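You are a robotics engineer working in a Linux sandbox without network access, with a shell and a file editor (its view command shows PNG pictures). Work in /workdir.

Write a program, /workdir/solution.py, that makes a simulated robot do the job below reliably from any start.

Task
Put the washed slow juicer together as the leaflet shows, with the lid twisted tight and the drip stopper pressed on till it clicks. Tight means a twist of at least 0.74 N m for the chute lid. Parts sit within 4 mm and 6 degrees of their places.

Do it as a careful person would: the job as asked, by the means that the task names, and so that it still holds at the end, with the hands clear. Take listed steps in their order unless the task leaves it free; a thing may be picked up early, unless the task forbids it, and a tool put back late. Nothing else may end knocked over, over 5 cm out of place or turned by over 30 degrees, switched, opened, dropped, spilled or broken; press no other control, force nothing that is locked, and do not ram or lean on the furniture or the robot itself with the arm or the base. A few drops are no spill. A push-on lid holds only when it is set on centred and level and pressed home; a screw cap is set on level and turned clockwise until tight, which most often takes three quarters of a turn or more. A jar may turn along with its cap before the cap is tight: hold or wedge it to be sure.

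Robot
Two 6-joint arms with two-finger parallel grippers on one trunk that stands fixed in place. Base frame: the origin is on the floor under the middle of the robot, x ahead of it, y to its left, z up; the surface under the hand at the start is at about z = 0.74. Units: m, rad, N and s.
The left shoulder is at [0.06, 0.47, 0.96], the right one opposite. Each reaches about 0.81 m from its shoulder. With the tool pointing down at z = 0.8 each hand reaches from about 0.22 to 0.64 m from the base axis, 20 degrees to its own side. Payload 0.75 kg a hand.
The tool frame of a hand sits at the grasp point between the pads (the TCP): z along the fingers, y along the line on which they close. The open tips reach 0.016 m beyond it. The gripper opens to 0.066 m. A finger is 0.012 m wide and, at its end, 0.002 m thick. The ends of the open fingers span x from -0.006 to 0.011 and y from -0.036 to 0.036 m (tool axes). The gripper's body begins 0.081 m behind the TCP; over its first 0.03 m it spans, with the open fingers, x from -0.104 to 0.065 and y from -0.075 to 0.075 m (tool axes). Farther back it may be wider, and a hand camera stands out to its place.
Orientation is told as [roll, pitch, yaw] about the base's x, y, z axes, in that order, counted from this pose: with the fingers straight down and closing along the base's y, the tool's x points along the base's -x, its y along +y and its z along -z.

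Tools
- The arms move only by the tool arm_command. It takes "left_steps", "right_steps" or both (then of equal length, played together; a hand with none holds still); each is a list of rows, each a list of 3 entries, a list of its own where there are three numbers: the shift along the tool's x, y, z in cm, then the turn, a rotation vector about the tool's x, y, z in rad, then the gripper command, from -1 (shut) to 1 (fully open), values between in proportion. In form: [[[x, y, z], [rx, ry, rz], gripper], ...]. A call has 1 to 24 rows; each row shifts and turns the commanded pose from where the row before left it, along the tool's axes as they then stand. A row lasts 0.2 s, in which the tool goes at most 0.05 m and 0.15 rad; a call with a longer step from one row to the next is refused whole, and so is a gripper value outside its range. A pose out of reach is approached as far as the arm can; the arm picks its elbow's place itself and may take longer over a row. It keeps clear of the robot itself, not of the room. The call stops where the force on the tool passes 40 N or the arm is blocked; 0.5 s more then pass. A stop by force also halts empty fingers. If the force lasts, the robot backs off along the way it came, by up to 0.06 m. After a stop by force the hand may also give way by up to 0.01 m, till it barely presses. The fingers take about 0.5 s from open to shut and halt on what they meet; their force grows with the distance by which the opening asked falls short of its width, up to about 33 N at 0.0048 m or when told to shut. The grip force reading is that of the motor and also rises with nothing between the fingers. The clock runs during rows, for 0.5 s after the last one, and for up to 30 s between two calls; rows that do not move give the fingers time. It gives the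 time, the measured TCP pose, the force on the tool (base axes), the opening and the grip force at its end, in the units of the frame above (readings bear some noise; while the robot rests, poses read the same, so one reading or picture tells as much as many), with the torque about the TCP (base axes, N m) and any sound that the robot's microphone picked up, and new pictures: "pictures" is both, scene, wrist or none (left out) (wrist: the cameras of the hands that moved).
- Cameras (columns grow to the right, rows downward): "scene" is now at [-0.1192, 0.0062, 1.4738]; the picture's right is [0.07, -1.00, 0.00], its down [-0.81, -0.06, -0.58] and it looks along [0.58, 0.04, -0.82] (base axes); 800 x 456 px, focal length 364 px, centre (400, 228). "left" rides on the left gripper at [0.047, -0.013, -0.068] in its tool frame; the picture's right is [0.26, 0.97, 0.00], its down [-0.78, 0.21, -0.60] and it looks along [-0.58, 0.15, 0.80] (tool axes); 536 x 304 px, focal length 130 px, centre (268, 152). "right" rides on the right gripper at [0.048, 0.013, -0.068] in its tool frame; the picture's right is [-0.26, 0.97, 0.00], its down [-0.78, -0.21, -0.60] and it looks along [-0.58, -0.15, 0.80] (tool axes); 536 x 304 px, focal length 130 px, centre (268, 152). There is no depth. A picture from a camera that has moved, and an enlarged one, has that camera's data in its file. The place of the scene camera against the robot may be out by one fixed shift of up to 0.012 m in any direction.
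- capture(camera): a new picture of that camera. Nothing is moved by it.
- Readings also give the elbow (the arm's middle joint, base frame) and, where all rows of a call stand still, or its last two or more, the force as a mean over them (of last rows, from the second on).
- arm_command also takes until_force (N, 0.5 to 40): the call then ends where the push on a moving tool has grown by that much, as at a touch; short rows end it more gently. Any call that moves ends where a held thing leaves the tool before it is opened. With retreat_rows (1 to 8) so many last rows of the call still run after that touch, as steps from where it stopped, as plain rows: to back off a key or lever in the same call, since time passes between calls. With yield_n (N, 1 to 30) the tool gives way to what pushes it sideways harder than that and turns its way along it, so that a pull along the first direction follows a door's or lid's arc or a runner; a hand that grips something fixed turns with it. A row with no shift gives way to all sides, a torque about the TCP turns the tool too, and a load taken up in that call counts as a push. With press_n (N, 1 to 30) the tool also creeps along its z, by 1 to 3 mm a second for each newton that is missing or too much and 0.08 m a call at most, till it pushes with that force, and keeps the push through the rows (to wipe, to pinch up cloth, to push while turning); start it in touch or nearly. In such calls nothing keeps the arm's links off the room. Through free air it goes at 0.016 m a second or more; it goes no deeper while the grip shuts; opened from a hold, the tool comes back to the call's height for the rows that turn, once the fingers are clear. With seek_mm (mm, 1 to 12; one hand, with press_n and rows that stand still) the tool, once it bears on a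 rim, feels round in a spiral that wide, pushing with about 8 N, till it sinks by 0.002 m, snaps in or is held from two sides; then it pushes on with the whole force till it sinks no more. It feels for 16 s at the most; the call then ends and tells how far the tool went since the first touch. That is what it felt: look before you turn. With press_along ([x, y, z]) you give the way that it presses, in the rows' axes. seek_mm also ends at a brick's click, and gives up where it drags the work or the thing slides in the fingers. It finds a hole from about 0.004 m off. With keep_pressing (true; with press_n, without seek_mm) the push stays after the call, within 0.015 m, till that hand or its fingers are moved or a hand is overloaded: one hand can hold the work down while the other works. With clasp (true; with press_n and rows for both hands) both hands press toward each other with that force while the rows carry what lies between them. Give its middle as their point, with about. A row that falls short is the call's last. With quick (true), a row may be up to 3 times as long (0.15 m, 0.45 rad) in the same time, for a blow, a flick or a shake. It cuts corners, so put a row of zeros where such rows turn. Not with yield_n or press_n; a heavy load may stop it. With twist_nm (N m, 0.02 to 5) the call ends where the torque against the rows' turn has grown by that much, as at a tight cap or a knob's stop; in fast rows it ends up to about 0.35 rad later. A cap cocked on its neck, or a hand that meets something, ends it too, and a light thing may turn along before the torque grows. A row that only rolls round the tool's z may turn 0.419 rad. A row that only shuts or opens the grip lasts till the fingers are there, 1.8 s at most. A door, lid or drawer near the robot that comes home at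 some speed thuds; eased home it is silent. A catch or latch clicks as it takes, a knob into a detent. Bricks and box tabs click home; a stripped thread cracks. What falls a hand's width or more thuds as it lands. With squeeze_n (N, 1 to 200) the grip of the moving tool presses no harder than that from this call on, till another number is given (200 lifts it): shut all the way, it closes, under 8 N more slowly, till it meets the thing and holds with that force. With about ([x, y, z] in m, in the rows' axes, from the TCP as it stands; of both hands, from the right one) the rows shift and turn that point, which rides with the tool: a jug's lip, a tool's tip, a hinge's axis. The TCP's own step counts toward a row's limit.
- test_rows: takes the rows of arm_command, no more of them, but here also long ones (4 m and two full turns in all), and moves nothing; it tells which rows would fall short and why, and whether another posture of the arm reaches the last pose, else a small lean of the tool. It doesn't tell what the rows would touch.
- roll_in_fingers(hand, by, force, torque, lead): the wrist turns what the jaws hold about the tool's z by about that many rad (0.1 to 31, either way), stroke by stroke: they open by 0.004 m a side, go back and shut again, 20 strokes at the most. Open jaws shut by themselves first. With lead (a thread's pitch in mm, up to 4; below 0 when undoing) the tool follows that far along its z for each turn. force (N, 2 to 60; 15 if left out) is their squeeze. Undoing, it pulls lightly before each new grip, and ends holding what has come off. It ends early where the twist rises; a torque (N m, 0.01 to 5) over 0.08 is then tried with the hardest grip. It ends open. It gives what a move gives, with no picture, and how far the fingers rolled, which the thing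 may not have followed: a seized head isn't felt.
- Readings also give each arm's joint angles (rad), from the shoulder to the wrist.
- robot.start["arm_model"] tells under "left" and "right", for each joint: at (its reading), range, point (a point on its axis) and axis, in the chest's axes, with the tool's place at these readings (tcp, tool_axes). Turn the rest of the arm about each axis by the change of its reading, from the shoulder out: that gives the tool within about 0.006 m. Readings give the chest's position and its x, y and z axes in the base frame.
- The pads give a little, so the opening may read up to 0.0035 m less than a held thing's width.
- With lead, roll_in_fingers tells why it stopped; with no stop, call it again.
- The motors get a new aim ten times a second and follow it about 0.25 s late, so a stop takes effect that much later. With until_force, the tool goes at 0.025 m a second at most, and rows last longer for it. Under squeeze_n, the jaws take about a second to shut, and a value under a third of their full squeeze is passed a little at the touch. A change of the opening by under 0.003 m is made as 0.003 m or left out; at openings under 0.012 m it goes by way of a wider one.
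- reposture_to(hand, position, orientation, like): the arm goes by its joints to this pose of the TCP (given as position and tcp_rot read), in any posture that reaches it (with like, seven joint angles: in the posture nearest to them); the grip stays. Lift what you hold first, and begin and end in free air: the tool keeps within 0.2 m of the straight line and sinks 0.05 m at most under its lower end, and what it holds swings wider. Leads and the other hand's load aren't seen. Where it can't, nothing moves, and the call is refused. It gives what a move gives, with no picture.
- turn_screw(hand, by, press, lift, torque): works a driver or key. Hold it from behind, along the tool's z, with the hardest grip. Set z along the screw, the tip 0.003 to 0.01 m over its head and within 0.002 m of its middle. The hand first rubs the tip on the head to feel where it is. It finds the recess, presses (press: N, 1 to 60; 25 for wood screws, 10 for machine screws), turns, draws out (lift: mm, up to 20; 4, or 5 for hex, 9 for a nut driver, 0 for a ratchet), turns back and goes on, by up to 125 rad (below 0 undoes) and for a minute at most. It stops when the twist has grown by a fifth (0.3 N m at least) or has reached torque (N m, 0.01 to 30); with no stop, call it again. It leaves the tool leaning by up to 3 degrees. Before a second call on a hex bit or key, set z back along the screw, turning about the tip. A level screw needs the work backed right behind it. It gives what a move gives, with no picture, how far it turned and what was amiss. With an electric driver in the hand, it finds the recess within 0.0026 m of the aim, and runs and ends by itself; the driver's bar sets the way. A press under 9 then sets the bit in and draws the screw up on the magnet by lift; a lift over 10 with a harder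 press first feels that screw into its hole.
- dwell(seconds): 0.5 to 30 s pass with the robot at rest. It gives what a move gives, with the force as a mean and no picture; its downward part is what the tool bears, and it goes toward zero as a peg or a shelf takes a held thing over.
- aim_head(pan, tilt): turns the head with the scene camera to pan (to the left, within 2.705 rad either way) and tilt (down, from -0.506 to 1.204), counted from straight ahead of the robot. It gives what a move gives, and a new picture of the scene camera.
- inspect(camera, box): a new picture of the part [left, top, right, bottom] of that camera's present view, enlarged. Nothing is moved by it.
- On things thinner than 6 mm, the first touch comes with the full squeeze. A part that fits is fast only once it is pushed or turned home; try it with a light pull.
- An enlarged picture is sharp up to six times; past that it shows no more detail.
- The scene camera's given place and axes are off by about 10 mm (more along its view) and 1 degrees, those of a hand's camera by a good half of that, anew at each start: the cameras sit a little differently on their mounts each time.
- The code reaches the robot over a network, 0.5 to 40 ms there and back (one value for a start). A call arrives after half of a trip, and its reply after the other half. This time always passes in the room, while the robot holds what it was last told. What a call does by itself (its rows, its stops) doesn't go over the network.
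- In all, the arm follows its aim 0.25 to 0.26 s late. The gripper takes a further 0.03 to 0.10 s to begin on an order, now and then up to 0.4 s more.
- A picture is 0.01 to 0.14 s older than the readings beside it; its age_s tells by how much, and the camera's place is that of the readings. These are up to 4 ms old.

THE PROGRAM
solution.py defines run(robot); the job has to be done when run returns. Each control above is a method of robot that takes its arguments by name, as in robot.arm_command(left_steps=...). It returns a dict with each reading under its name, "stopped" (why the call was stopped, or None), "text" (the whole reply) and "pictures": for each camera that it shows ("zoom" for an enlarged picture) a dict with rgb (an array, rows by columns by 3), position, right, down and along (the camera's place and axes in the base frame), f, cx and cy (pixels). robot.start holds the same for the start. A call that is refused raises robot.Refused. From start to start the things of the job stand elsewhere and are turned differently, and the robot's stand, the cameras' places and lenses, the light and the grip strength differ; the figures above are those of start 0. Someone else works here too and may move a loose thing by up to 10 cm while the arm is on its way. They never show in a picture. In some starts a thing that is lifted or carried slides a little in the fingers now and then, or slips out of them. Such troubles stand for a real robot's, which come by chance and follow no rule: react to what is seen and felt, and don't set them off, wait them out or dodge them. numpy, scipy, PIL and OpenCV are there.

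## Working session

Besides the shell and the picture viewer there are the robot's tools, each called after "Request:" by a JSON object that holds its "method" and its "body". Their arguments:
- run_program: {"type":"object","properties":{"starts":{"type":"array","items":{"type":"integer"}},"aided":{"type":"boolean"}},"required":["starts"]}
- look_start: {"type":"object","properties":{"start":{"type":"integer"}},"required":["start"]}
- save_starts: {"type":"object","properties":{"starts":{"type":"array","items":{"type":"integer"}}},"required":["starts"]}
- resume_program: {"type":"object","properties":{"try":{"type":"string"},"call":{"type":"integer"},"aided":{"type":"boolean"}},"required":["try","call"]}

Start 0 reads:
time: 0.0
left_position: [0.2828, 0.062, 1.0484]
left_tcp_rot: [0.019, 0.011, -0.005]
left_contact_force: [-0.6, -0.5, 0.1]
left_moment: [-0.04, -0.03, -0.01]
left_grip_width: 0.066
left_grip_force: 0.1
left_joint angles: [1.072, 0.398, 0.0, 1.056, 0.002, 1.709, 1.065]
left_elbow: [0.1421, 0.3203, 1.2129]
right_position: [0.3147, -0.1621, 1.0844]
right_tcp_rot: [-0.016, 0.014, 0.002]
right_contact_force: [0.8, 0.6, -0.2]
right_moment: [0.05, 0.02, 0.02]
right_grip_width: 0.066
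right_grip_force: 0.1
right_joint angles: [0.88, 0.157, 0.0, 1.288, 0.002, 1.716, 0.876]
right_elbow: [0.128, -0.3882, 1.247]
chest position: [0.0, -0.0001, 0.96]
chest axes: [[1.0, 0.0, 0.0], [0.0, 1.0, 0.0], [0.0, 0.0, 1.0]]
head pan, tilt: [0.07, 0.956]
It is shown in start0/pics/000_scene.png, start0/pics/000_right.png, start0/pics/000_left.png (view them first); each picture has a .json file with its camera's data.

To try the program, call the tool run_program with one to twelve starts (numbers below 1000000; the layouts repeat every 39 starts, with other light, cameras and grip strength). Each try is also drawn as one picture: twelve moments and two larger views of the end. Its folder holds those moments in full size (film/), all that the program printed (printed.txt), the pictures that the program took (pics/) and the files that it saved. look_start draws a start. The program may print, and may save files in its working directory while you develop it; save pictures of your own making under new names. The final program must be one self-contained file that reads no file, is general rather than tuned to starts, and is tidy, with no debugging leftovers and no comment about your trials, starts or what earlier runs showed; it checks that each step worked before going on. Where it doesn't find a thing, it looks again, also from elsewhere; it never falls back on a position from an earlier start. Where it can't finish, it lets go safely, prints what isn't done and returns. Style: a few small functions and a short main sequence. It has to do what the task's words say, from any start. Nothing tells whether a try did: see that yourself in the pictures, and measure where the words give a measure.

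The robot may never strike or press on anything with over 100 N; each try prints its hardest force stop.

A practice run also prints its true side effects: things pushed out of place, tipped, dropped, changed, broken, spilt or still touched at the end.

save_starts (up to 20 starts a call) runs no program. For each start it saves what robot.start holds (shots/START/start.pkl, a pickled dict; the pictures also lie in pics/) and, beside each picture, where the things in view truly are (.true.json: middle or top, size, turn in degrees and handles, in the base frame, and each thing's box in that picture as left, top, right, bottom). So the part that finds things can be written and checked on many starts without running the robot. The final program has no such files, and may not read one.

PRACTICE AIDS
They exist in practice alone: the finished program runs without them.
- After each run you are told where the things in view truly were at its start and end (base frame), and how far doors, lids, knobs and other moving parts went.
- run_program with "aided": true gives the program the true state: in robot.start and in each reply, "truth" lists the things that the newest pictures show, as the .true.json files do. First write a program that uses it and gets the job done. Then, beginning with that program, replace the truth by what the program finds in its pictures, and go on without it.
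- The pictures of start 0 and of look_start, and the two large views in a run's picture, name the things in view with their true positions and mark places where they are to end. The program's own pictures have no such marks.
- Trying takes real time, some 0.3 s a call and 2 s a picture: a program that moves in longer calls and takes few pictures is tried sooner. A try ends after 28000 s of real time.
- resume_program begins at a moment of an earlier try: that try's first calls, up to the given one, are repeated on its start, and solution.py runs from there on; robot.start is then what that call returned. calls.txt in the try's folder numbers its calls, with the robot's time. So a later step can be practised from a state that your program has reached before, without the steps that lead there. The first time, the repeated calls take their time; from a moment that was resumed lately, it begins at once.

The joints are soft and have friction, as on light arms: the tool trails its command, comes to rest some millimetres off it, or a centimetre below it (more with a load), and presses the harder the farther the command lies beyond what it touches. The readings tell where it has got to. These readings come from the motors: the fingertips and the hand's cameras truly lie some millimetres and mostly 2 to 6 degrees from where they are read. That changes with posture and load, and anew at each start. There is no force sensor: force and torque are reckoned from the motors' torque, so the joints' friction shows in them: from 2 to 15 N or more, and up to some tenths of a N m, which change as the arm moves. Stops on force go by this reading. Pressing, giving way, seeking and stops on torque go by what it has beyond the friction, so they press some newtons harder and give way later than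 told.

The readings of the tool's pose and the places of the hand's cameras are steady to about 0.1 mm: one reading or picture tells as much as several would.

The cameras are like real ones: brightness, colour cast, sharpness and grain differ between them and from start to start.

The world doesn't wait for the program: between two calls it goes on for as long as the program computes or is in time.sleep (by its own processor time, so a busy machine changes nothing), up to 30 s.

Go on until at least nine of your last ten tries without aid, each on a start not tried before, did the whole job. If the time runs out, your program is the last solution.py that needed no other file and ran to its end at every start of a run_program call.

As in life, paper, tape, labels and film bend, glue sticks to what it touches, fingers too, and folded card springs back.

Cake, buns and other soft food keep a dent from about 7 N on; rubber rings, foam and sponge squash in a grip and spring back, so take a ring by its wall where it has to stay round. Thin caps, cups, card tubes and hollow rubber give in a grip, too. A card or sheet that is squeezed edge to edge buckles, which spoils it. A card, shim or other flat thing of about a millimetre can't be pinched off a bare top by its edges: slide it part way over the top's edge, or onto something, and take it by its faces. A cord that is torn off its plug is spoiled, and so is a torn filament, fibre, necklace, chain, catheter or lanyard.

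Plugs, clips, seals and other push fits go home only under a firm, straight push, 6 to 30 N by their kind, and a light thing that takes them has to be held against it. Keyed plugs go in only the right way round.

```bash
cd /workdir; ls -laR . | head -50; cat start0/pics/*.json; nproc; free -g; python3 -V; pip list 2>/dev/null | head -50
```

```text
.:
total 16
drwxr-xr-x  4 agent agent 4096 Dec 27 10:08 .
drwxr-xr-x 22 root  root  4096 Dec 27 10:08 ..
drwxr-xr-x  2 agent agent 4096 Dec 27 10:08 pics
drwxr-xr-x  3 agent agent 4096 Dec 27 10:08 start0

./pics:
total 8
drwxr-xr-x 2 agent agent 4096 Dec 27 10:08 .
drwxr-xr-x 4 agent agent 4096 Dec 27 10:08 ..

./start0:
total 12
drwxr-xr-x 3 agent agent 4096 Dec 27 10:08 .
drwxr-xr-x 4 agent agent 4096 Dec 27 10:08 ..
drwxr-xr-x 2 agent agent 4096 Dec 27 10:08 pics

./start0/pics:
total 1048
drwxr-xr-x 2 agent agent   4096 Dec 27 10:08 .
drwxr-xr-x 3 agent agent   4096 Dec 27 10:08 ..
-rw-r--r-- 1 agent agent    198 Jan  1  1970 000_left.json
-rw-r--r-- 1 agent agent 241922 Jan  1  1970 000_left.png
-rw-r--r-- 1 agent agent    199 Jan  1  1970 000_right.json
-rw-r--r-- 1 agent agent 256194 Jan  1  1970 000_right.png
-rw-r--r-- 1 agent agent    199 Jan  1  1970 000_scene.json
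-rw-r--r-- 1 agent agent 547201 Jan  1  1970 000_scene.png
{"position": [0.2357, 0.0486, 1.1165], "right": [-0.2491, 0.9682, 0.0208], "down": [0.7832, 0.1888, 0.5925], "along": [0.5697, 0.1639, -0.8053], "f": 130.1, "cx": 268.0, "cy": 152.0, "age_s": 0.044}{"position": [0.2689, -0.1502, 1.1533], "right": [0.2552, 0.9667, -0.0187], "down": [0.7832, -0.1953, 0.5902], "along": [0.567, -0.1653, -0.807], "f": 130.1, "cx": 268.0, "cy": 152.0, "age_s": 0.033}{"position": [-0.1192, 0.0062, 1.4738], "right": [0.0699, -0.9976, 0.0], "down": [-0.8147, -0.0571, -0.5771], "along": [0.5756, 0.0403, -0.8167], "f": 363.8, "cx": 400.0, "cy": 228.0, "age_s": 0.051}2
               total        used        free      shared  buff/cache   available
Mem:               3           0           3           0           0           3
Swap:              0           0           0
Python 3.13.15
```

View /workdir/start0/pics/000_scene.png

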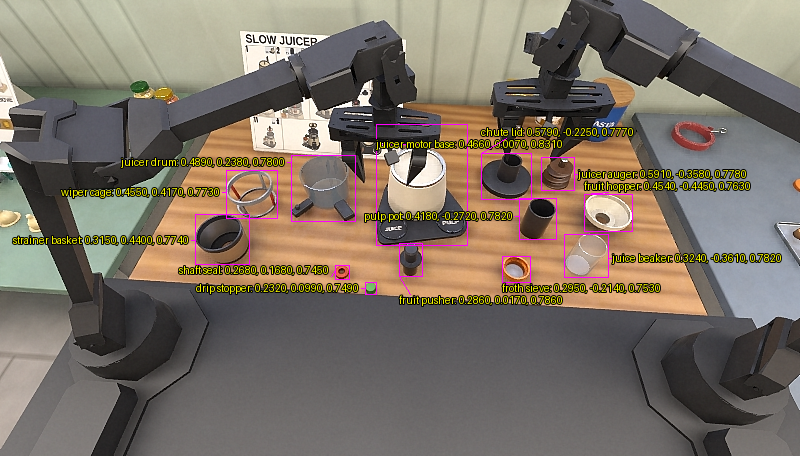

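View /workdir/start0/pics/000_right.png

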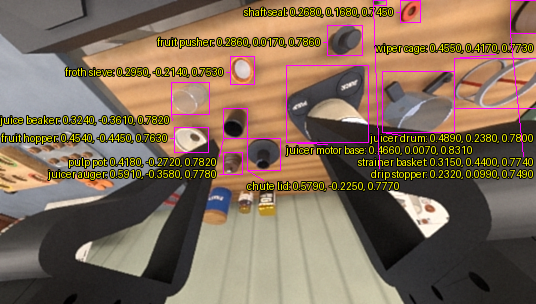

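View /workdir/start0/pics/000_left.png

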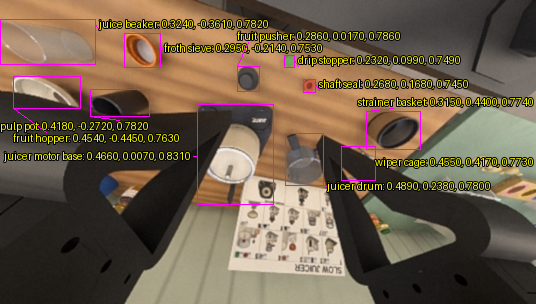

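Request:
{"method": "save_starts", "body": {"starts": [0,1,2,3,4,5,6,7,8,9,10,11,12,13,14,15,16,17,18,19]}}

```text
shots/0: start.pkl, pics/000_scene.true.json, pics/000_right.true.json, pics/000_left.true.json
shots/1: start.pkl, pics/000_scene.true.json, pics/000_right.true.json, pics/000_left.true.json
shots/2: start.pkl, pics/000_scene.true.json, pics/000_right.true.json, pics/000_left.true.json
shots/3: start.pkl, pics/000_scene.true.json, pics/000_right.true.json, pics/000_left.true.json
shots/4: start.pkl, pics/000_scene.true.json, pics/000_right.true.json, pics/000_left.true.json
shots/5: start.pkl, pics/000_scene.true.json, pics/000_right.true.json, pics/000_left.true.json
shots/6: start.pkl, pics/000_scene.true.json, pics/000_right.true.json, pics/000_left.true.json
shots/7: start.pkl, pics/000_scene.true.json, pics/000_right.true.json, pics/000_left.true.json
shots/8: start.pkl, pics/000_scene.true.json, pics/000_right.true.json, pics/000_left.true.json
shots/9: start.pkl, pics/000_scene.true.json, pics/000_right.true.json, pics/000_left.true.json
shots/10: start.pkl, pics/000_scene.true.json, pics/000_right.true.json, pics/000_left.true.json
shots/11: start.pkl, pics/000_scene.true.json, pics/000_right.true.json, pics/000_left.true.json
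shots/12: start.pkl, pics/000_scene.true.json, pics/000_right.true.json, pics/000_left.true.json
shots/13: start.pkl, pics/000_scene.true.json, pics/000_right.true.json, pics/000_left.true.json
shots/14: start.pkl, pics/000_scene.true.json, pics/000_right.true.json, pics/000_left.true.json
shots/15: start.pkl, pics/000_scene.true.json, pics/000_right.true.json, pics/000_left.true.json
shots/16: start.pkl, pics/000_scene.true.json, pics/000_right.true.json, pics/000_left.true.json
shots/17: start.pkl, pics/000_scene.true.json, pics/000_right.true.json, pics/000_left.true.json
shots/18: start.pkl, pics/000_scene.true.json, pics/000_right.true.json, pics/000_left.true.json
shots/19: start.pkl, pics/000_scene.true.json, pics/000_right.true.json, pics/000_left.true.json
```

Request:
{"method": "look_start", "body": {"start": 1}}

```text
time: 0.0
left_position: [0.2875, 0.0279, 1.0444]
left_tcp_rot: [0.021, 0.01, -0.005]
left_contact_force: [0.0, -1.7, 0.3]
left_moment: [-0.04, -0.04, 0.03]
left_grip_width: 0.066
left_grip_force: 0.1
left_joint angles: [1.096, 0.552, 0.0, 0.819, 0.002, 1.796, 1.091]
left_elbow: [0.155, 0.285, 1.184]
right_position: [0.3256, -0.2627, 1.0881]
right_tcp_rot: [-0.012, 0.016, 0.002]
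right_contact_force: [0.1, -0.4, -0.4]
right_moment: [0.01, -0.03, 0.0]
right_grip_width: 0.066
right_grip_force: 0.0
right_joint angles: [0.663, -0.058, 0.0, 1.546, 0.0, 1.674, 0.66]
right_elbow: [0.093, -0.4438, 1.2631]
chest position: [-0.0, 0.0001, 0.9601]
chest axes: [[1.0, 0.0, 0.0], [0.0, 1.0, 0.0], [0.0, 0.0, 1.0]]
head pan, tilt: [0.038, 0.817]
pictures: runs/002_start1/pics/000_scene.png, runs/002_start1/pics/000_right.png, runs/002_start1/pics/000_left.png
```

```bash
cd /workdir; cat shots/0/pics/000_scene.true.json; echo; python3 -c "
import pickle
s=pickle.load(open('shots/0/start.pkl','rb'))
for k,v in s.items():
    if k=='pictures':
        for c,p in v.items(): print(c,{a:(b if a!='rgb' else b.shape) for a,b in p.items()})
    else: print(k,repr(v))
import numpy, scipy, cv2, PIL
print(numpy.__version__, scipy.__version__, cv2.__version__, PIL.__version__)
"; python3 -c "import matplotlib" ; python3 -c "import torch"; python3 -c "import sklearn"; which gcc g++
```

```text
{"time_s": 0.0, "things": [{"name": "juicer motor base", "centre": [0.466, 0.007, 0.831], "size": [0.22, 0.205, 0.182], "yaw": -78.0, "tilt": 0, "foot_top_z": [0.74, 0.922], "box": [376, 124, 467, 245]}, {"name": "juice beaker", "centre": [0.324, -0.361, 0.782], "size": [0.058, 0.058, 0.085], "yaw": -112.0, "tilt": 0, "foot_top_z": [0.74, 0.825], "box": [564, 234, 608, 277]}, {"name": "pulp pot", "centre": [0.418, -0.272, 0.782], "size": [0.058, 0.058, 0.085], "yaw": -81.0, "tilt": 0, "foot_top_z": [0.74, 0.825], "box": [519, 198, 556, 239]}, {"name": "froth sieve", "centre": [0.295, -0.214, 0.753], "size": [0.058, 0.058, 0.026], "yaw": 96.0, "tilt": 0, "foot_top_z": [0.74, 0.766], "box": [502, 256, 530, 282]}, {"name": "juicer drum", "centre": [0.489, 0.238, 0.78], "size": [0.16, 0.174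, 0.08], "yaw": -90.0, "tilt": 0, "foot_top_z": [0.74, 0.82], "box": [291, 155, 355, 221]}, {"name": "shaft seal", "centre": [0.268, 0.168, 0.745], "size": [0.03, 0.03, 0.01], "yaw": -39.0, "tilt": 0, "foot_top_z": [0.74, 0.75], "box": [335, 265, 349, 279]}, {"name": "wiper cage", "centre": [0.455, 0.417, 0.773], "size": [0.108, 0.108, 0.066], "yaw": -9.0, "tilt": 0, "foot_top_z": [0.74, 0.806], "box": [226, 170, 277, 218]}, {"name": "strainer basket", "centre": [0.315, 0.44, 0.774], "size": [0.098, 0.098, 0.068], "yaw": -11.0, "tilt": 0, "foot_top_z": [0.74, 0.808], "box": [195, 214, 249, 264]}, {"name": "juicer auger", "centre": [0.591, -0.358, 0.778], "size": [0.074, 0.074, 0.076], "yaw": 65.0, "tilt": 0, "foot_top_z": [0.74, 0.816], "box": [541, 157, 574, 190]}, {"name": "fruit hopper", "centre": [0.454, -0.445, 0.763], "size": [0.104, 0.104, 0.046], "yaw": -109.0, "tilt": 0, "foot_top_z": [0.74, 0.786], "box": [584, 194, 632, 231]}, {"name": "fruit pusher", "centre": [0.286, 0.017, 0.786], "size": [0.048, 0.048, 0.092], "yaw": 72.0, "tilt": 0, "foot_top_z": [0.74, 0.832], "box": [399, 243, 422, 276]}, {"name": "drip stopper", "centre": [0.232, 0.099, 0.749], "size": [0.022, 0.022, 0.018], "yaw": -14.0, "tilt": 0, "foot_top_z": [0.74, 0.758], "box": [365, 282, 376, 294]}, {"name": "chute lid", "centre": [0.579, -0.225, 0.777], "size": [0.13, 0.13, 0.075], "yaw": -93.0, "tilt": 0, "foot_top_z": [0.74, 0.815], "box": [481, 153, 531, 199]}]}
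stopped None
text 'time: 0.0\nleft_position: [0.2828, 0.062, 1.0484]\nleft_tcp_rot: [0.019, 0.011, -0.005]\nleft_contact_force: [-0.6, -0.5, 0.1]\nleft_moment: [-0.04, -0.03, -0.01]\nleft_grip_width: 0.066\nleft_grip_force: 0.1\nleft_joint angles: [1.072, 0.398, 0.0, 1.056, 0.002, 1.709, 1.065]\nleft_elbow: [0.1421, 0.3203, 1.2129]\nright_position: [0.3147, -0.1621, 1.0844]\nright_tcp_rot: [-0.016, 0.014, 0.002]\nright_contact_force: [0.8, 0.6, -0.2]\nright_moment: [0.05, 0.02, 0.02]\nright_grip_width: 0.066\nright_grip_force: 0.1\nright_joint angles: [0.88, 0.157, 0.0, 1.288, 0.002, 1.716, 0.876]\nright_elbow: [0.128, -0.3882, 1.247]\nchest position: [0.0, -0.0001, 0.96]\nchest axes: [[1.0, 0.0, 0.0], [0.0, 1.0, 0.0], [0.0, 0.0, 1.0]]\nhead pan, tilt: [0.07, 0.956]'
time 0.0
left_position [0.2828, 0.062, 1.0484]
left_tcp_rot [0.019, 0.011, -0.005]
left_contact_force [-0.6, -0.5, 0.1]
left_moment [-0.04, -0.03, -0.01]
left_grip_width 0.066
left_grip_force 0.1
left_joint angles [1.072, 0.398, 0.0, 1.056, 0.002, 1.709, 1.065]
left_elbow [0.1421, 0.3203, 1.2129]
right_position [0.3147, -0.1621, 1.0844]
right_tcp_rot [-0.016, 0.014, 0.002]
right_contact_force [0.8, 0.6, -0.2]
right_moment [0.05, 0.02, 0.02]
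right_grip_width 0.066
right_grip_force 0.1
right_joint angles [0.88, 0.157, 0.0, 1.288, 0.002, 1.716, 0.876]
right_elbow [0.128, -0.3882, 1.247]
chest position [0.0, -0.0001, 0.96]
chest axes [[1.0, 0.0, 0.0], [0.0, 1.0, 0.0], [0.0, 0.0, 1.0]]
head pan, tilt [0.07, 0.956]
scene {'position': array([-0.1192,  0.0062,  1.4738]), 'right': array([ 0.0699, -0.9976,  0.    ]), 'down': array([-0.8147, -0.0571, -0.5771]), 'along': array([ 0.5756,  0.0403, -0.8167]), 'f': 363.8, 'cx': 400.0, 'cy': 228.0, 'age_s': 0.051, 'rgb': (456, 800, 3)}
right {'position': array([ 0.2689, -0.1502,  1.1533]), 'right': array([ 0.2552,  0.9667, -0.0187]), 'down': array([ 0.7832, -0.1953,  0.5902]), 'along': array([ 0.567 , -0.1653, -0.807 ]), 'f': 130.1, 'cx': 268.0, 'cy': 152.0, 'age_s': 0.033, 'rgb': (304, 536, 3)}
left {'position': array([0.2357, 0.0486, 1.1165]), 'right': array([-0.2491,  0.9682,  0.0208]), 'down': array([0.7832, 0.1888, 0.5925]), 'along': array([ 0.5697,  0.1639, -0.8053]), 'f': 130.1, 'cx': 268.0, 'cy': 152.0, 'age_s': 0.044, 'rgb': (304, 536, 3)}
arm_model {'left': {'at': [1.07093, 0.39846, 0.0, 1.05627, 0.00122, 1.70938, 1.06465], 'range': [[-3.05433, 3.05433], [-1.81514, 1.22173], [0.0, 0.0], [0.03491, 3.10669], [-3.05433, 3.05433], [-1.8326, 2.19911], [-3.05433, 3.05433]], 'point': [[0.06, 0.47, -0.048], [0.06, 0.47, 0.0], [0.06, 0.47, 0.0], [0.1421, 0.3197, 0.2534], [0.2373, 0.1453, 0.2766], [0.2849, 0.0582, 0.2881], [0.2837, 0.0602, 0.1834]], 'axis': [[0.0, 0.0, -1.0], [0.8776, 0.4793, 0.0], [0.0, 0.0, 0.0], [0.8776, 0.4793, 0.0], [-0.4761, 0.8717, -0.1158], [0.8777, 0.4792, -0.0013], [0.0119, -0.0192, 0.9997]], 'slides': [False, False, False, False, False, False, False], 'tcp': [0.2826, 0.062, 0.0884], 'tool_axes': [[-0.9999, 0.0055, 0.0112], [0.0057, 0.9998, 0.0191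], [-0.0111, 0.0192, -0.9998]]}, 'right': {'at': [0.87912, 0.1576, 0.0, 1.28858, 0.00105, 1.71618, 0.87633], 'range': [[-3.05433, 3.05433], [-1.81514, 1.22173], [0.0, 0.0], [0.03491, 3.10669], [-3.05433, 3.05433], [-1.8326, 2.19911], [-3.05433, 3.05433]], 'point': [[0.06, -0.47, -0.0481], [0.06, -0.47, 0.0], [0.06, -0.47, 0.0], [0.1276, -0.3884, 0.2869], [0.2541, -0.2356, 0.3118], [0.3174, -0.1592, 0.3242], [0.3159, -0.1608, 0.2195]], 'axis': [[0.0, 0.0, 1.0], [-0.7702, 0.6378, 0.0], [0.0, 0.0, 0.0], [-0.7702, 0.6378, 0.0], [0.6329, 0.7642, 0.1243], [-0.7703, 0.6377, 0.001], [-0.014, -0.0154, -0.9998]], 'slides': [False, False, False, False, False, False, False], 'tcp': [0.3147, -0.1622, 0.1245], 'tool_axes': [[-0.9999, -0.0021, 0.0133], [-0.0023, 0.9999, -0.0153], [-0.0132, -0.0154, -0.9998]]}}
2.3.5 1.16.1 4.12.0 12.3.0Traceback (most recent call last):
  File "<string>", line 1, in <module>
    import matplotlib
ModuleNotFoundError: No module named 'matplotlib'
Traceback (most recent call last):
  File "<string>", line 1, in <module>
    import torch
ModuleNotFoundError: No module named 'torch'
Traceback (most recent call last):
  File "<string>", line 1, in <module>
    import sklearn
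ModuleNotFoundError: No module named 'sklearn'
which: no gcc in (/usr/local/sbin:/usr/local/bin:/usr/sbin:/usr/bin:/sbin:/bin)
which: no g++ in (/usr/local/sbin:/usr/local/bin:/usr/sbin:/usr/bin:/sbin:/bin)
```

View /workdir/runs/002_start1/pics/000_scene.png

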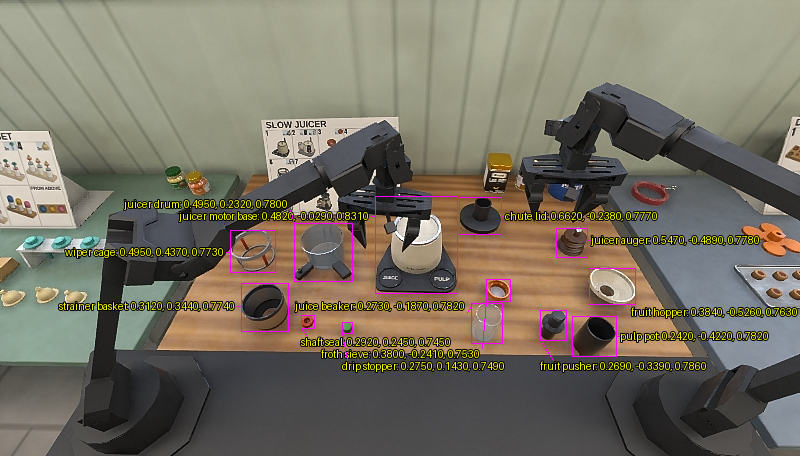

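```bash
cd /workdir; cat > solution.py <<'EOF'
import numpy as np
from scipy.spatial.transform import Rotation as Rot
from PIL import Image
D=np.diag([-1.,1,-1])
def Rof(rpy): return Rot.from_euler('xyz',rpy).as_matrix()@D
def rows(p0,R0,p1,R1,g,step=0.04,turn=0.12):
    rv=Rot.from_matrix(R0.T@R1).as_rotvec()
    n=max(1,int(np.ceil(max(np.linalg.norm(p1-p0)/step,np.linalg.norm(rv)/turn))))
    out=[];R=R0
    for i in range(n):
        out.append([list(R.T@(p1-p0)/n*100),list(rv/n),g]);R=R@Rot.from_rotvec(rv/n).as_matrix()
    return out
def run(robot):
    s=robot.start
    for h,t in (('left',[0.25,0.55,1.1]),('right',[0.25,-0.55,1.1])):
        r=robot.arm_command(**{h+'_steps':rows(np.array(s[h+'_position']),Rof(s[h+'_tcp_rot']),np.array(t),Rof([0,0,0]),1)})
        print(r['text']); print(list(r.keys()))
    r=robot.aim_head(pan=0.2,tilt=0.6)
    print(r['text'])
    P=r['pictures']['scene']
    def px(p):
        d=np.array(p)-P['position']; z=d@P['along']
        return P['cx']+P['f']*(d@P['right'])/z, P['cy']+P['f']*(d@P['down'])/z
    r=robot.inspect(camera='scene',box=[300,160,530,340]); print(r['text'])
    for b in ([320,180,420,255],[400,180,500,255],[320,235,420,310],[400,235,500,310]):
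        r=robot.inspect(camera='scene',box=b)
    r=robot.aim_head(pan=0.0,tilt=0.9)
    P=r['pictures']['scene']
    for t in s['truth']['things'] if isinstance(s['truth'],dict) else s['truth']:
        u,v=px(t['centre']); w=max(25,max(t['size'])*300)
        r=robot.inspect(camera='scene',box=[int(u-w),int(v-w),int(u+w),int(v+w)])
        print(t['name'],r['pictures']['zoom']['rgb'].shape,{k:v for k,v in r['pictures']['zoom'].items() if k!='rgb'})
EOF
```

```text
(no output)
```

Request:
{"method": "run_program", "body": {"starts": [0], "aided": true}}

```text
start 0: the program ran to its end; ended at 9 s after 22 calls; force stops 0; side effects: none; picture: runs/003_start0/film.png
truly, at the start (base frame, m): juicer motor base middle [0.466, 0.007, 0.831], turned -78.0 degrees; juice beaker middle [0.324, -0.361, 0.782], turned -112.0 degrees; pulp pot middle [0.418, -0.272, 0.782], turned -81.0 degrees; froth sieve middle [0.295, -0.214, 0.753], turned 96.0 degrees; juicer drum middle [0.489, 0.238, 0.78], turned -90.0 degrees; shaft seal middle [0.268, 0.168, 0.745], turned -39.0 degrees; wiper cage middle [0.455, 0.417, 0.773], turned -9.0 degrees; strainer basket middle [0.315, 0.44, 0.774], turned -11.0 degrees; juicer auger middle [0.591, -0.358, 0.778], turned 65.0 degrees; fruit hopper middle [0.454, -0.445, 0.763], turned -109.0 degrees; fruit pusher middle [0.286, 0.017, 0.786], turned 72.0 degrees; drip stopper middle [0.232, 0.099, 0.749], turned -14.0 degrees; chute lid middle [0.579, -0.225, 0.777], turned -93.0 degrees
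truly, at the end (base frame, m): juicer motor base middle [0.466, 0.007, 0.831], turned -78.0 degrees; juice beaker middle [0.324, -0.361, 0.782], turned -112.0 degrees; pulp pot middle [0.418, -0.272, 0.782], turned -81.0 degrees; froth sieve middle [0.295, -0.214, 0.753], turned 96.0 degrees; juicer drum middle [0.489, 0.238, 0.78], turned -90.0 degrees; shaft seal middle [0.268, 0.168, 0.745], turned -39.0 degrees; wiper cage middle [0.455, 0.417, 0.773], turned -9.0 degrees; strainer basket middle [0.315, 0.44, 0.774], turned -11.0 degrees; juicer auger middle [0.591, -0.358, 0.778], turned 65.0 degrees; fruit hopper middle [0.454, -0.445, 0.763], turned -109.0 degrees; fruit pusher middle [0.286, 0.017, 0.786], turned 72.0 degrees; drip stopper middle [0.232, 0.099, 0.749], turned -14.0 degrees; chute lid middle [0.579, -0.225, 0.777], turned -93.0 degrees
48, -0.    ,  1.4787]), 'right': array([ 4.e-04, -1.e+00,  0.e+00]), 'down': array([-7.845e-01, -3.000e-04, -6.201e-01]), 'along': array([ 6.201e-01,  2.000e-04, -7.845e-01]), 'f': 1580.0, 'cx': 808.2, 'cy': 299.7, 'age_s': 0.044}
shaft seal (456, 800, 3) {'position': array([-0.1148, -0.    ,  1.4787]), 'right': array([ 4.e-04, -1.e+00,  0.e+00]), 'down': array([-7.845e-01, -3.000e-04, -6.201e-01]), 'along': array([ 6.201e-01,  2.000e-04, -7.845e-01]), 'f': 3318.0, 'cx': 1093.1, 'cy': -401.3, 'age_s': 0.031}
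wiper cage (456, 800, 3) {'position': array([-0.1148, -0.    ,  1.4787]), 'right': array([ 4.e-04, -1.e+00,  0.e+00]), 'down': array([-7.845e-01, -3.000e-04, -6.201e-01]), 'along': array([ 6.201e-01,  2.000e-04, -7.845e-01]), 'f': 2552.3, 'cx': 1575.1, 'cy': 259.6, 'age_s': 0.038}
strainer basket (456, 800, 3) {'position': array([-0.1148, -0.    ,  1.4787]), 'right': array([ 4.e-04, -1.e+00,  0.e+00]), 'down': array([-7.845e-01, -3.000e-04, -6.201e-01]), 'along': array([ 6.201e-01,  2.000e-04, -7.845e-01]), 'f': 2811.9, 'cx': 1911.0, 'cy': -108.2, 'age_s': 0.034}
juicer auger (456, 800, 3) {'position': array([-0.1148, -0.    ,  1.4787]), 'right': array([ 4.e-04, -1.e+00,  0.e+00]), 'down': array([-7.846e-01, -3.000e-04, -6.201e-01]), 'along': array([ 6.201e-01,  2.000e-04, -7.846e-01]), 'f': 3318.0, 'cx': -803.8, 'cy': 629.3, 'age_s': 0.031}
fruit hopper (456, 800, 3) {'position': array([-0.1148, -0.    ,  1.4787]), 'right': array([ 4.e-04, -1.e+00,  0.e+00]), 'down': array([-7.846e-01, -3.000e-04, -6.201e-01]), 'along': array([ 6.201e-01,  2.000e-04, -7.846e-01]), 'f': 2633.3, 'cx': -881.1, 'cy': 238.9, 'age_s': 0.051}
fruit pusher (456, 800, 3) {'position': array([-0.1148, -0.    ,  1.4787]), 'right': array([ 4.e-04, -1.e+00,  0.e+00]), 'down': array([-7.846e-01, -3.000e-04, -6.201e-01]), 'along': array([ 6.201e-01,  2.000e-04, -7.846e-01]), 'f': 3016.4, 'cx': 470.5, 'cy': -207.3, 'age_s': 0.038}
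drip stopper (456, 800, 3) {'position': array([-0.1148, -0.    ,  1.4787]), 'right': array([ 4.e-04, -1.e+00,  0.e+00]), 'down': array([-7.846e-01, -3.000e-04, -6.201e-01]), 'along': array([ 6.201e-01,  2.000e-04, -7.846e-01]), 'f': 3318.0, 'cx': 819.5, 'cy': -529.0, 'age_s': 0.045}
chute lid (456, 800, 3) {'position': array([-0.1148, -0.    ,  1.4787]), 'right': array([ 4.e-04, -1.e+00,  0.e+00]), 'down': array([-7.846e-01, -3.000e-04, -6.201e-01]), 'along': array([ 6.201e-01,  2.000e-04, -7.846e-01]), 'f': 2126.9, 'cx': -85.2, 'cy': 467.7, 'age_s': 0.042}
```

```bash
cd /workdir; ls runs/003_start0 runs/003_start0/*/; head -70 runs/003_start0/printed.txt; cat runs/003_start0/calls.txt | cut -c1-200
```

```text
runs/003_start0:
calls.txt
film
film.png
pics
printed.txt
solution.py

runs/003_start0/film/:
00_0s.png
01_0s.png
02_6s.png
03_6s.png
04_6s.png
05_7s.png
06_7s.png
07_8s.png
08_8s.png
09_8s.png
10_9s.png
11_9s.png

runs/003_start0/pics/:
000_left.json
000_left.png
000_right.json
000_right.png
000_scene.json
000_scene.png
004_scene.json
004_scene.png
005_zoom.json
005_zoom.png
006_zoom.json
006_zoom.png
007_zoom.json
007_zoom.png
008_zoom.json
008_zoom.png
009_zoom.json
009_zoom.png
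010_scene.json
010_scene.png
011_zoom.json
011_zoom.png
012_zoom.json
012_zoom.png
013_zoom.json
013_zoom.png
014_zoom.json
014_zoom.png
015_zoom.json
015_zoom.png
016_zoom.json
016_zoom.png
017_zoom.json
017_zoom.png
018_zoom.json
018_zoom.png
019_zoom.json
019_zoom.png
020_zoom.json
020_zoom.png
021_zoom.json
021_zoom.png
022_zoom.json
022_zoom.png
023_zoom.json
023_zoom.png
time: 3.2
left_position: [0.2464, 0.5496, 1.094]
left_tcp_rot: [-0.024, 0.007, 0.005]
left_contact_force: [-2.6, -2.1, -3.9]
left_moment: [-0.04, 0.12, 0.1]
left_grip_width: 0.066
left_grip_force: 0.1
left_joint angles: [-0.422, -0.497, 0.0, 1.929, 0.019, 1.728, -0.415]
left_elbow: [-0.0229, 0.433, 1.2519]
right_position: [0.3147, -0.1621, 1.0843]
right_tcp_rot: [-0.016, 0.012, 0.002]
right_contact_force: [2.0, 2.3, 1.4]
right_moment: [-0.07, 0.07, -0.03]
right_grip_width: 0.066
right_grip_force: 0.0
right_joint angles: [0.88, 0.157, 0.0, 1.29, 0.002, 1.716, 0.876]
right_elbow: [0.128, -0.3882, 1.247]
left joints allow a turn about the tool's z of: [2.618, -3.491]
chest position: [0.0, -0.0001, 0.96]
chest axes: [[1.0, 0.0, 0.0], [0.0, 1.0, 0.0], [0.0, 0.0, 1.0]]
head pan, tilt: [0.07, 0.956]
['stopped', 'text', 'time', 'left_position', 'left_tcp_rot', 'left_contact_force', 'left_moment', 'left_grip_width', 'left_grip_force', 'left_joint angles', 'left_elbow', 'right_position', 'right_tcp_rot', 'right_contact_force', 'right_moment', 'right_grip_width', 'right_grip_force', 'right_joint angles', 'right_elbow', "left joints allow a turn about the tool's z of", 'chest position', 'chest axes', 'head pan, tilt', 'truth', 'pictures']
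time: 5.7
left_position: [0.247, 0.5496, 1.0949]
left_tcp_rot: [-0.024, 0.003, 0.003]
left_contact_force: [-4.1, -2.6, -3.3]
left_moment: [0.02, 0.1, 0.11]
left_grip_width: 0.066
left_grip_force: 0.1
left_joint angles: [-0.424, -0.497, 0.0, 1.927, 0.021, 1.728, -0.417]
left_elbow: [-0.0229, 0.433, 1.2519]
right_position: [0.2481, -0.5489, 1.0948]
right_tcp_rot: [0.019, 0.0, -0.001]
right_contact_force: [-3.7, 1.6, -4.5]
right_moment: [-0.12, -0.05, -0.11]
right_grip_width: 0.066
right_grip_force: 0.0
right_joint angles: [-0.414, -0.499, 0.0, 1.927, 0.017, 1.723, -0.408]
right_elbow: [-0.024, -0.4329, 1.252]
right joints allow a turn about the tool's z of: [3.491, -2.618]
chest position: [0.0, -0.0001, 0.96]
chest axes: [[1.0, 0.0, 0.0], [0.0, 1.0, 0.0], [0.0, 0.0, 1.0]]
head pan, tilt: [0.07, 0.956]
['stopped', 'text', 'time', 'left_position', 'left_tcp_rot', 'left_contact_force', 'left_moment', 'left_grip_width', 'left_grip_force', 'left_joint angles', 'left_elbow', 'right_position', 'right_tcp_rot', 'right_contact_force', 'right_moment', 'right_grip_width', 'right_grip_force', 'right_joint angles', 'right_elbow', "right joints allow a turn about the tool's z of", 'chest position', 'chest axes', 'head pan, tilt', 'truth', 'pictures']
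time: 6.9
left_position: [0.2471, 0.5497, 1.0951]
left_tcp_rot: [-0.024, 0.003, 0.003]
left_contact_force: [-3.1, -2.9, -4.1]
left_moment: [-0.02, 0.07, 0.09]
left_grip_width: 0.066
left_grip_force: 0.0
left_joint angles: [-0.424, -0.497, 0.0, 1.927, 0.021, 1.726, -0.417]
left_elbow: [-0.0229, 0.433, 1.2519]
right_position: [0.2481, -0.5493, 1.0949]
right_tcp_rot: [0.021, 0.0, -0.001]
right_contact_force: [-3.0, 2.3, -4.7]
right_moment: [-0.11, -0.05, -0.12]
right_grip_width: 0.066
right_grip_force: 0.1
right_joint angles: [-0.417, -0.499, 0.0, 1.927, 0.019, 1.723, -0.414]
right_elbow: [-0.0231, -0.433, 1.2521]
chest position: [0.0, -0.0001, 0.96]
chest axes: [[1.0, 0.0, 0.0], [0.0, 1.0, 0.0], [0.0, 0.0, 1.0]]
head pan, tilt: [0.199, 0.6]
2.53 times; it has an f, cx and cy of its own
juicer motor base (456, 800, 3) {'position': array([-1.1480e-01,  1.0000e-04,  1.4787e+00]), 'right': array([ 4.e-04, -1.e+00,  0.e+00]), 'down': array([-7.845e-01, -3.000e-04, -6.201e-01]), 'along': array([ 6.201e-01,  3.000e-04, -7.845e-01]), 'f': 1256.8, 'cx': 410.4, 'cy': 307.5, 'age_s': 0.034}
juice beaker (456, 800, 3) {'position': array([-1.1480e-01,  1.0000e-04,  1.4787e+00]), 'right': array([ 4.e-04, -1.e+00,  0.e+00]), 'down': array([-7.845e-01, -3.000e-04, -6.201e-01]), 'along': array([ 6.201e-01,  2.000e-04, -7.845e-01]), 'f': 3252.9, 'cx': -1035.1, 'cy': -116.2, 'age_s': 0.031}
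pulp pot (456, 800, 3) {'position': array([-0.1148, -0.    ,  1.4787]), 'right': array([ 4.e-04, -1.e+00,  0.e+00]), 'down': array([-7.845e-01, -3.000e-04, -6.201e-01]), 'along': array([ 6.201e-01,  2.000e-04, -7.845e-01]), 'f': 3252.9, 'cx': -605.9, 'cy': 178.8, 'age_s': 0.027}
froth sieve (456, 800, 3) {'position': array([-0.1148, -0.    ,  1.4787]), 'right': array([ 4.e-04, -1.e+00,  0.e+00]), 'down': array([-7.845e-01, -3.000e-04, -6.201e-01]), 'along': array([ 6.201e-01,  2.000e-04, -7.845e-01]), 'f': 3318.0, 'cx': -457.3, 'cy': -282.7, 'age_s': 0.024}
juicer drum (456, 800, 3) {'position': array([-0.1148, -0.    ,  1.4787]), 'right': array([ 4.e-04, -1.e+00,  0.e+00]), 'down': array([-7.845e-01, -3.000e-04, -6.201e-01]), 'along': array([ 6.201e-01,  2.000e-04, -7.845e-01]), 'f': 1580.0, 'cx': 808.2, 'cy': 299.7, 'age_s': 0.044}
1 3.2 s arm_command
2 5.7 s arm_command
3 6.9 s aim_head
4 7.0 s inspect
5 7.0 s inspect
6 7.0 s inspect
7 7.0 s inspect
8 7.1 s inspect
9 8.3 s aim_head
10 8.3 s inspect
11 8.3 s inspect
12 8.4 s inspect
13 8.4 s inspect
14 8.4 s inspect
15 8.4 s inspect
16 8.5 s inspect
17 8.5 s inspect
18 8.6 s inspect
19 8.6 s inspect
20 8.6 s inspect
21 8.6 s inspect
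22 8.7 s inspect
```

View /workdir/runs/003_start0/film.png

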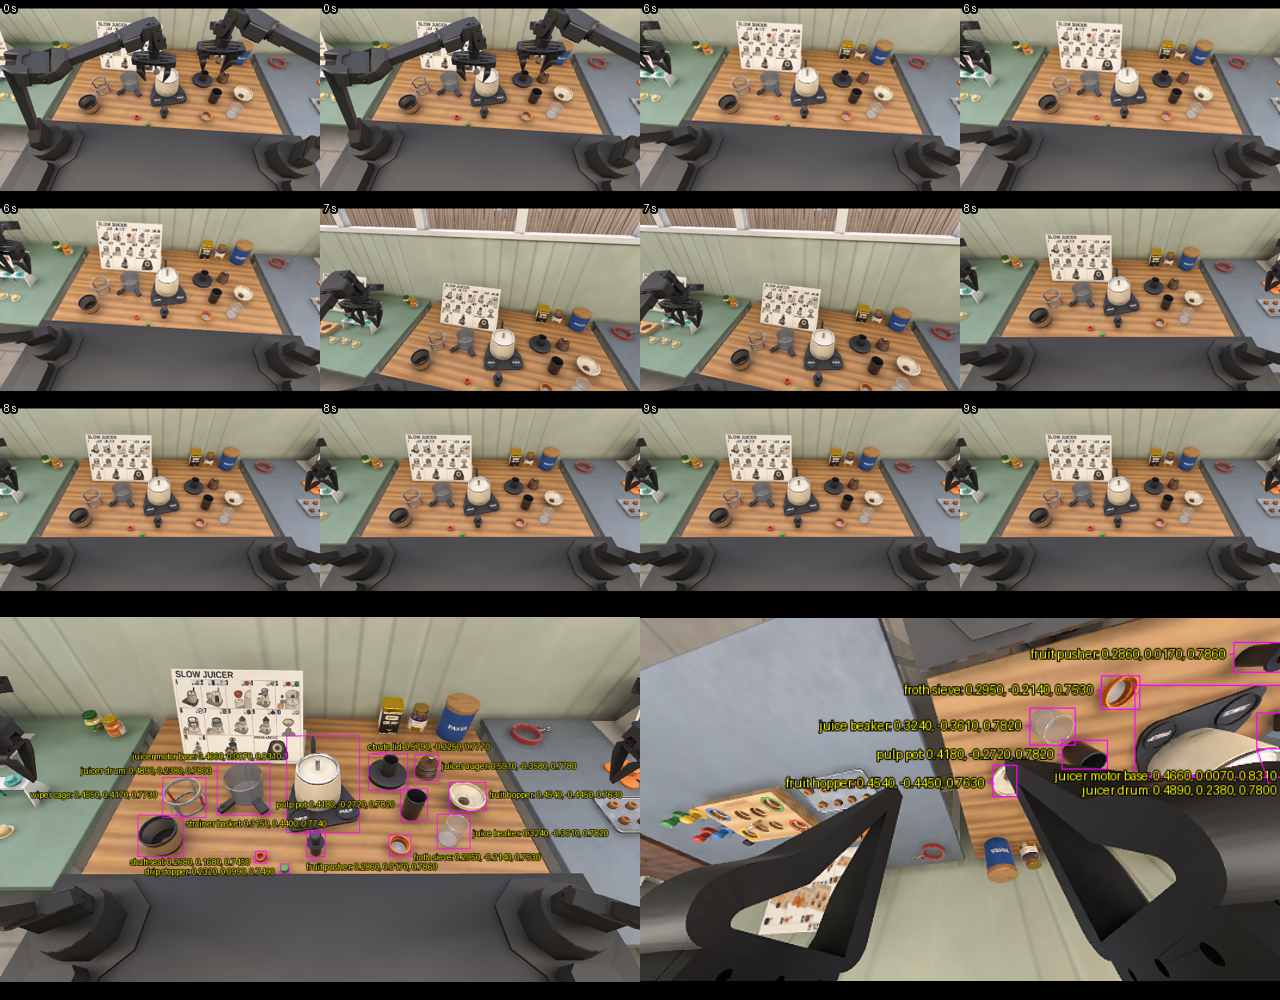

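View /workdir/runs/003_start0/pics/005_zoom.png

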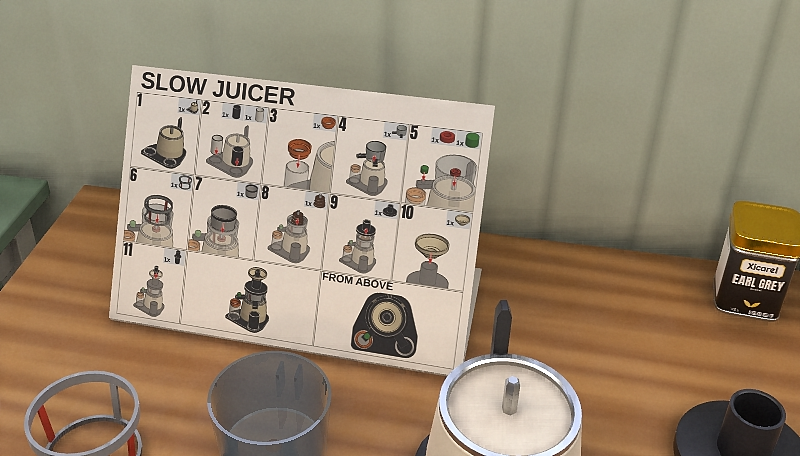

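View /workdir/runs/003_start0/pics/008_zoom.png

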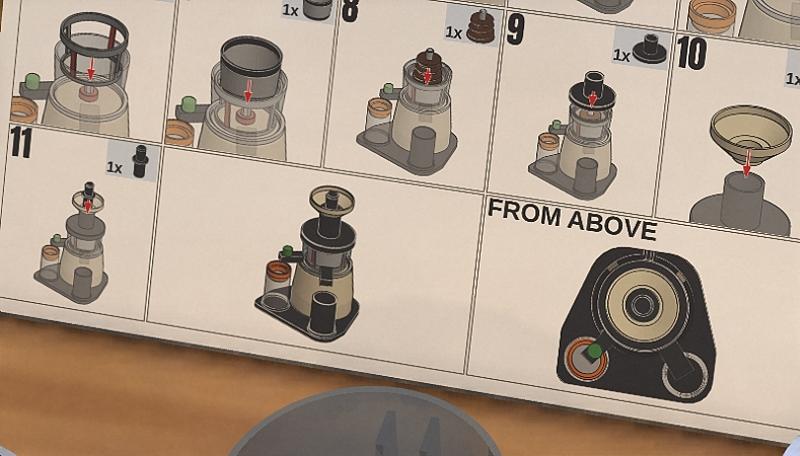

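View /workdir/runs/003_start0/pics/006_zoom.png

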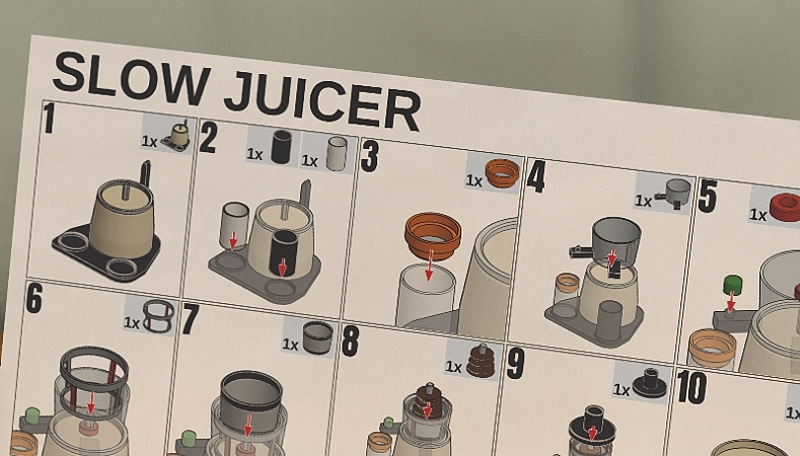

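View /workdir/runs/003_start0/pics/007_zoom.png

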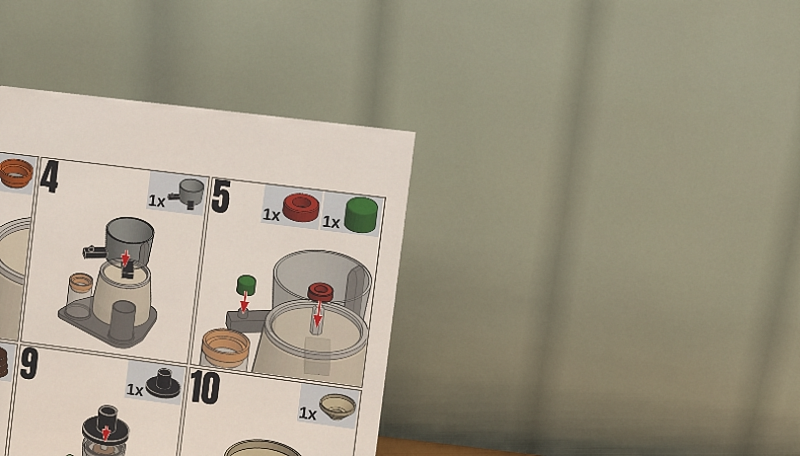

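```bash
cd /workdir; mkdir -p dev view; cat > dev/mont.py <<'EOF'
import sys
from PIL import Image, ImageDraw
def mont(files,out,cols=3,crop=None,scale=1.0,label=True):
    ims=[Image.open(f).convert('RGB') for f in files]
    if crop: ims=[i.crop(crop) for i in ims]
    ims=[i.resize((int(i.width*scale),int(i.height*scale)),Image.LANCZOS) for i in ims]
    w=max(i.width for i in ims);h=max(i.height for i in ims)
    M=Image.new('RGB',(w*cols,h*((len(ims)+cols-1)//cols)))
    for k,i in enumerate(ims):
        if label: ImageDraw.Draw(i).text((2,2),'/'.join(files[k].split('/')[-3:]).replace('pics/','')[-32:],fill=(255,255,0))
        M.paste(i,((k%cols)*w,(k//cols)*h))
    M.save(out)
if __name__=='__main__':
    a=sys.argv[1:]; out=a.pop(0); cols=int(a.pop(0)); scale=float(a.pop(0)); crop=None
    if ',' in a[0]: crop=tuple(map(int,a.pop(0).split(',')))
    mont(a,out,cols,crop,scale)
EOF
python3 dev/mont.py view/a.png 3 1 172,0,628,456 runs/003_start0/pics/01[1-6]_zoom.png; python3 dev/mont.py view/b.png 4 0.9 172,0,628,456 runs/003_start0/pics/01[7-9]_zoom.png runs/003_start0/pics/02*_zoom.png
```

```text
(no output)
```

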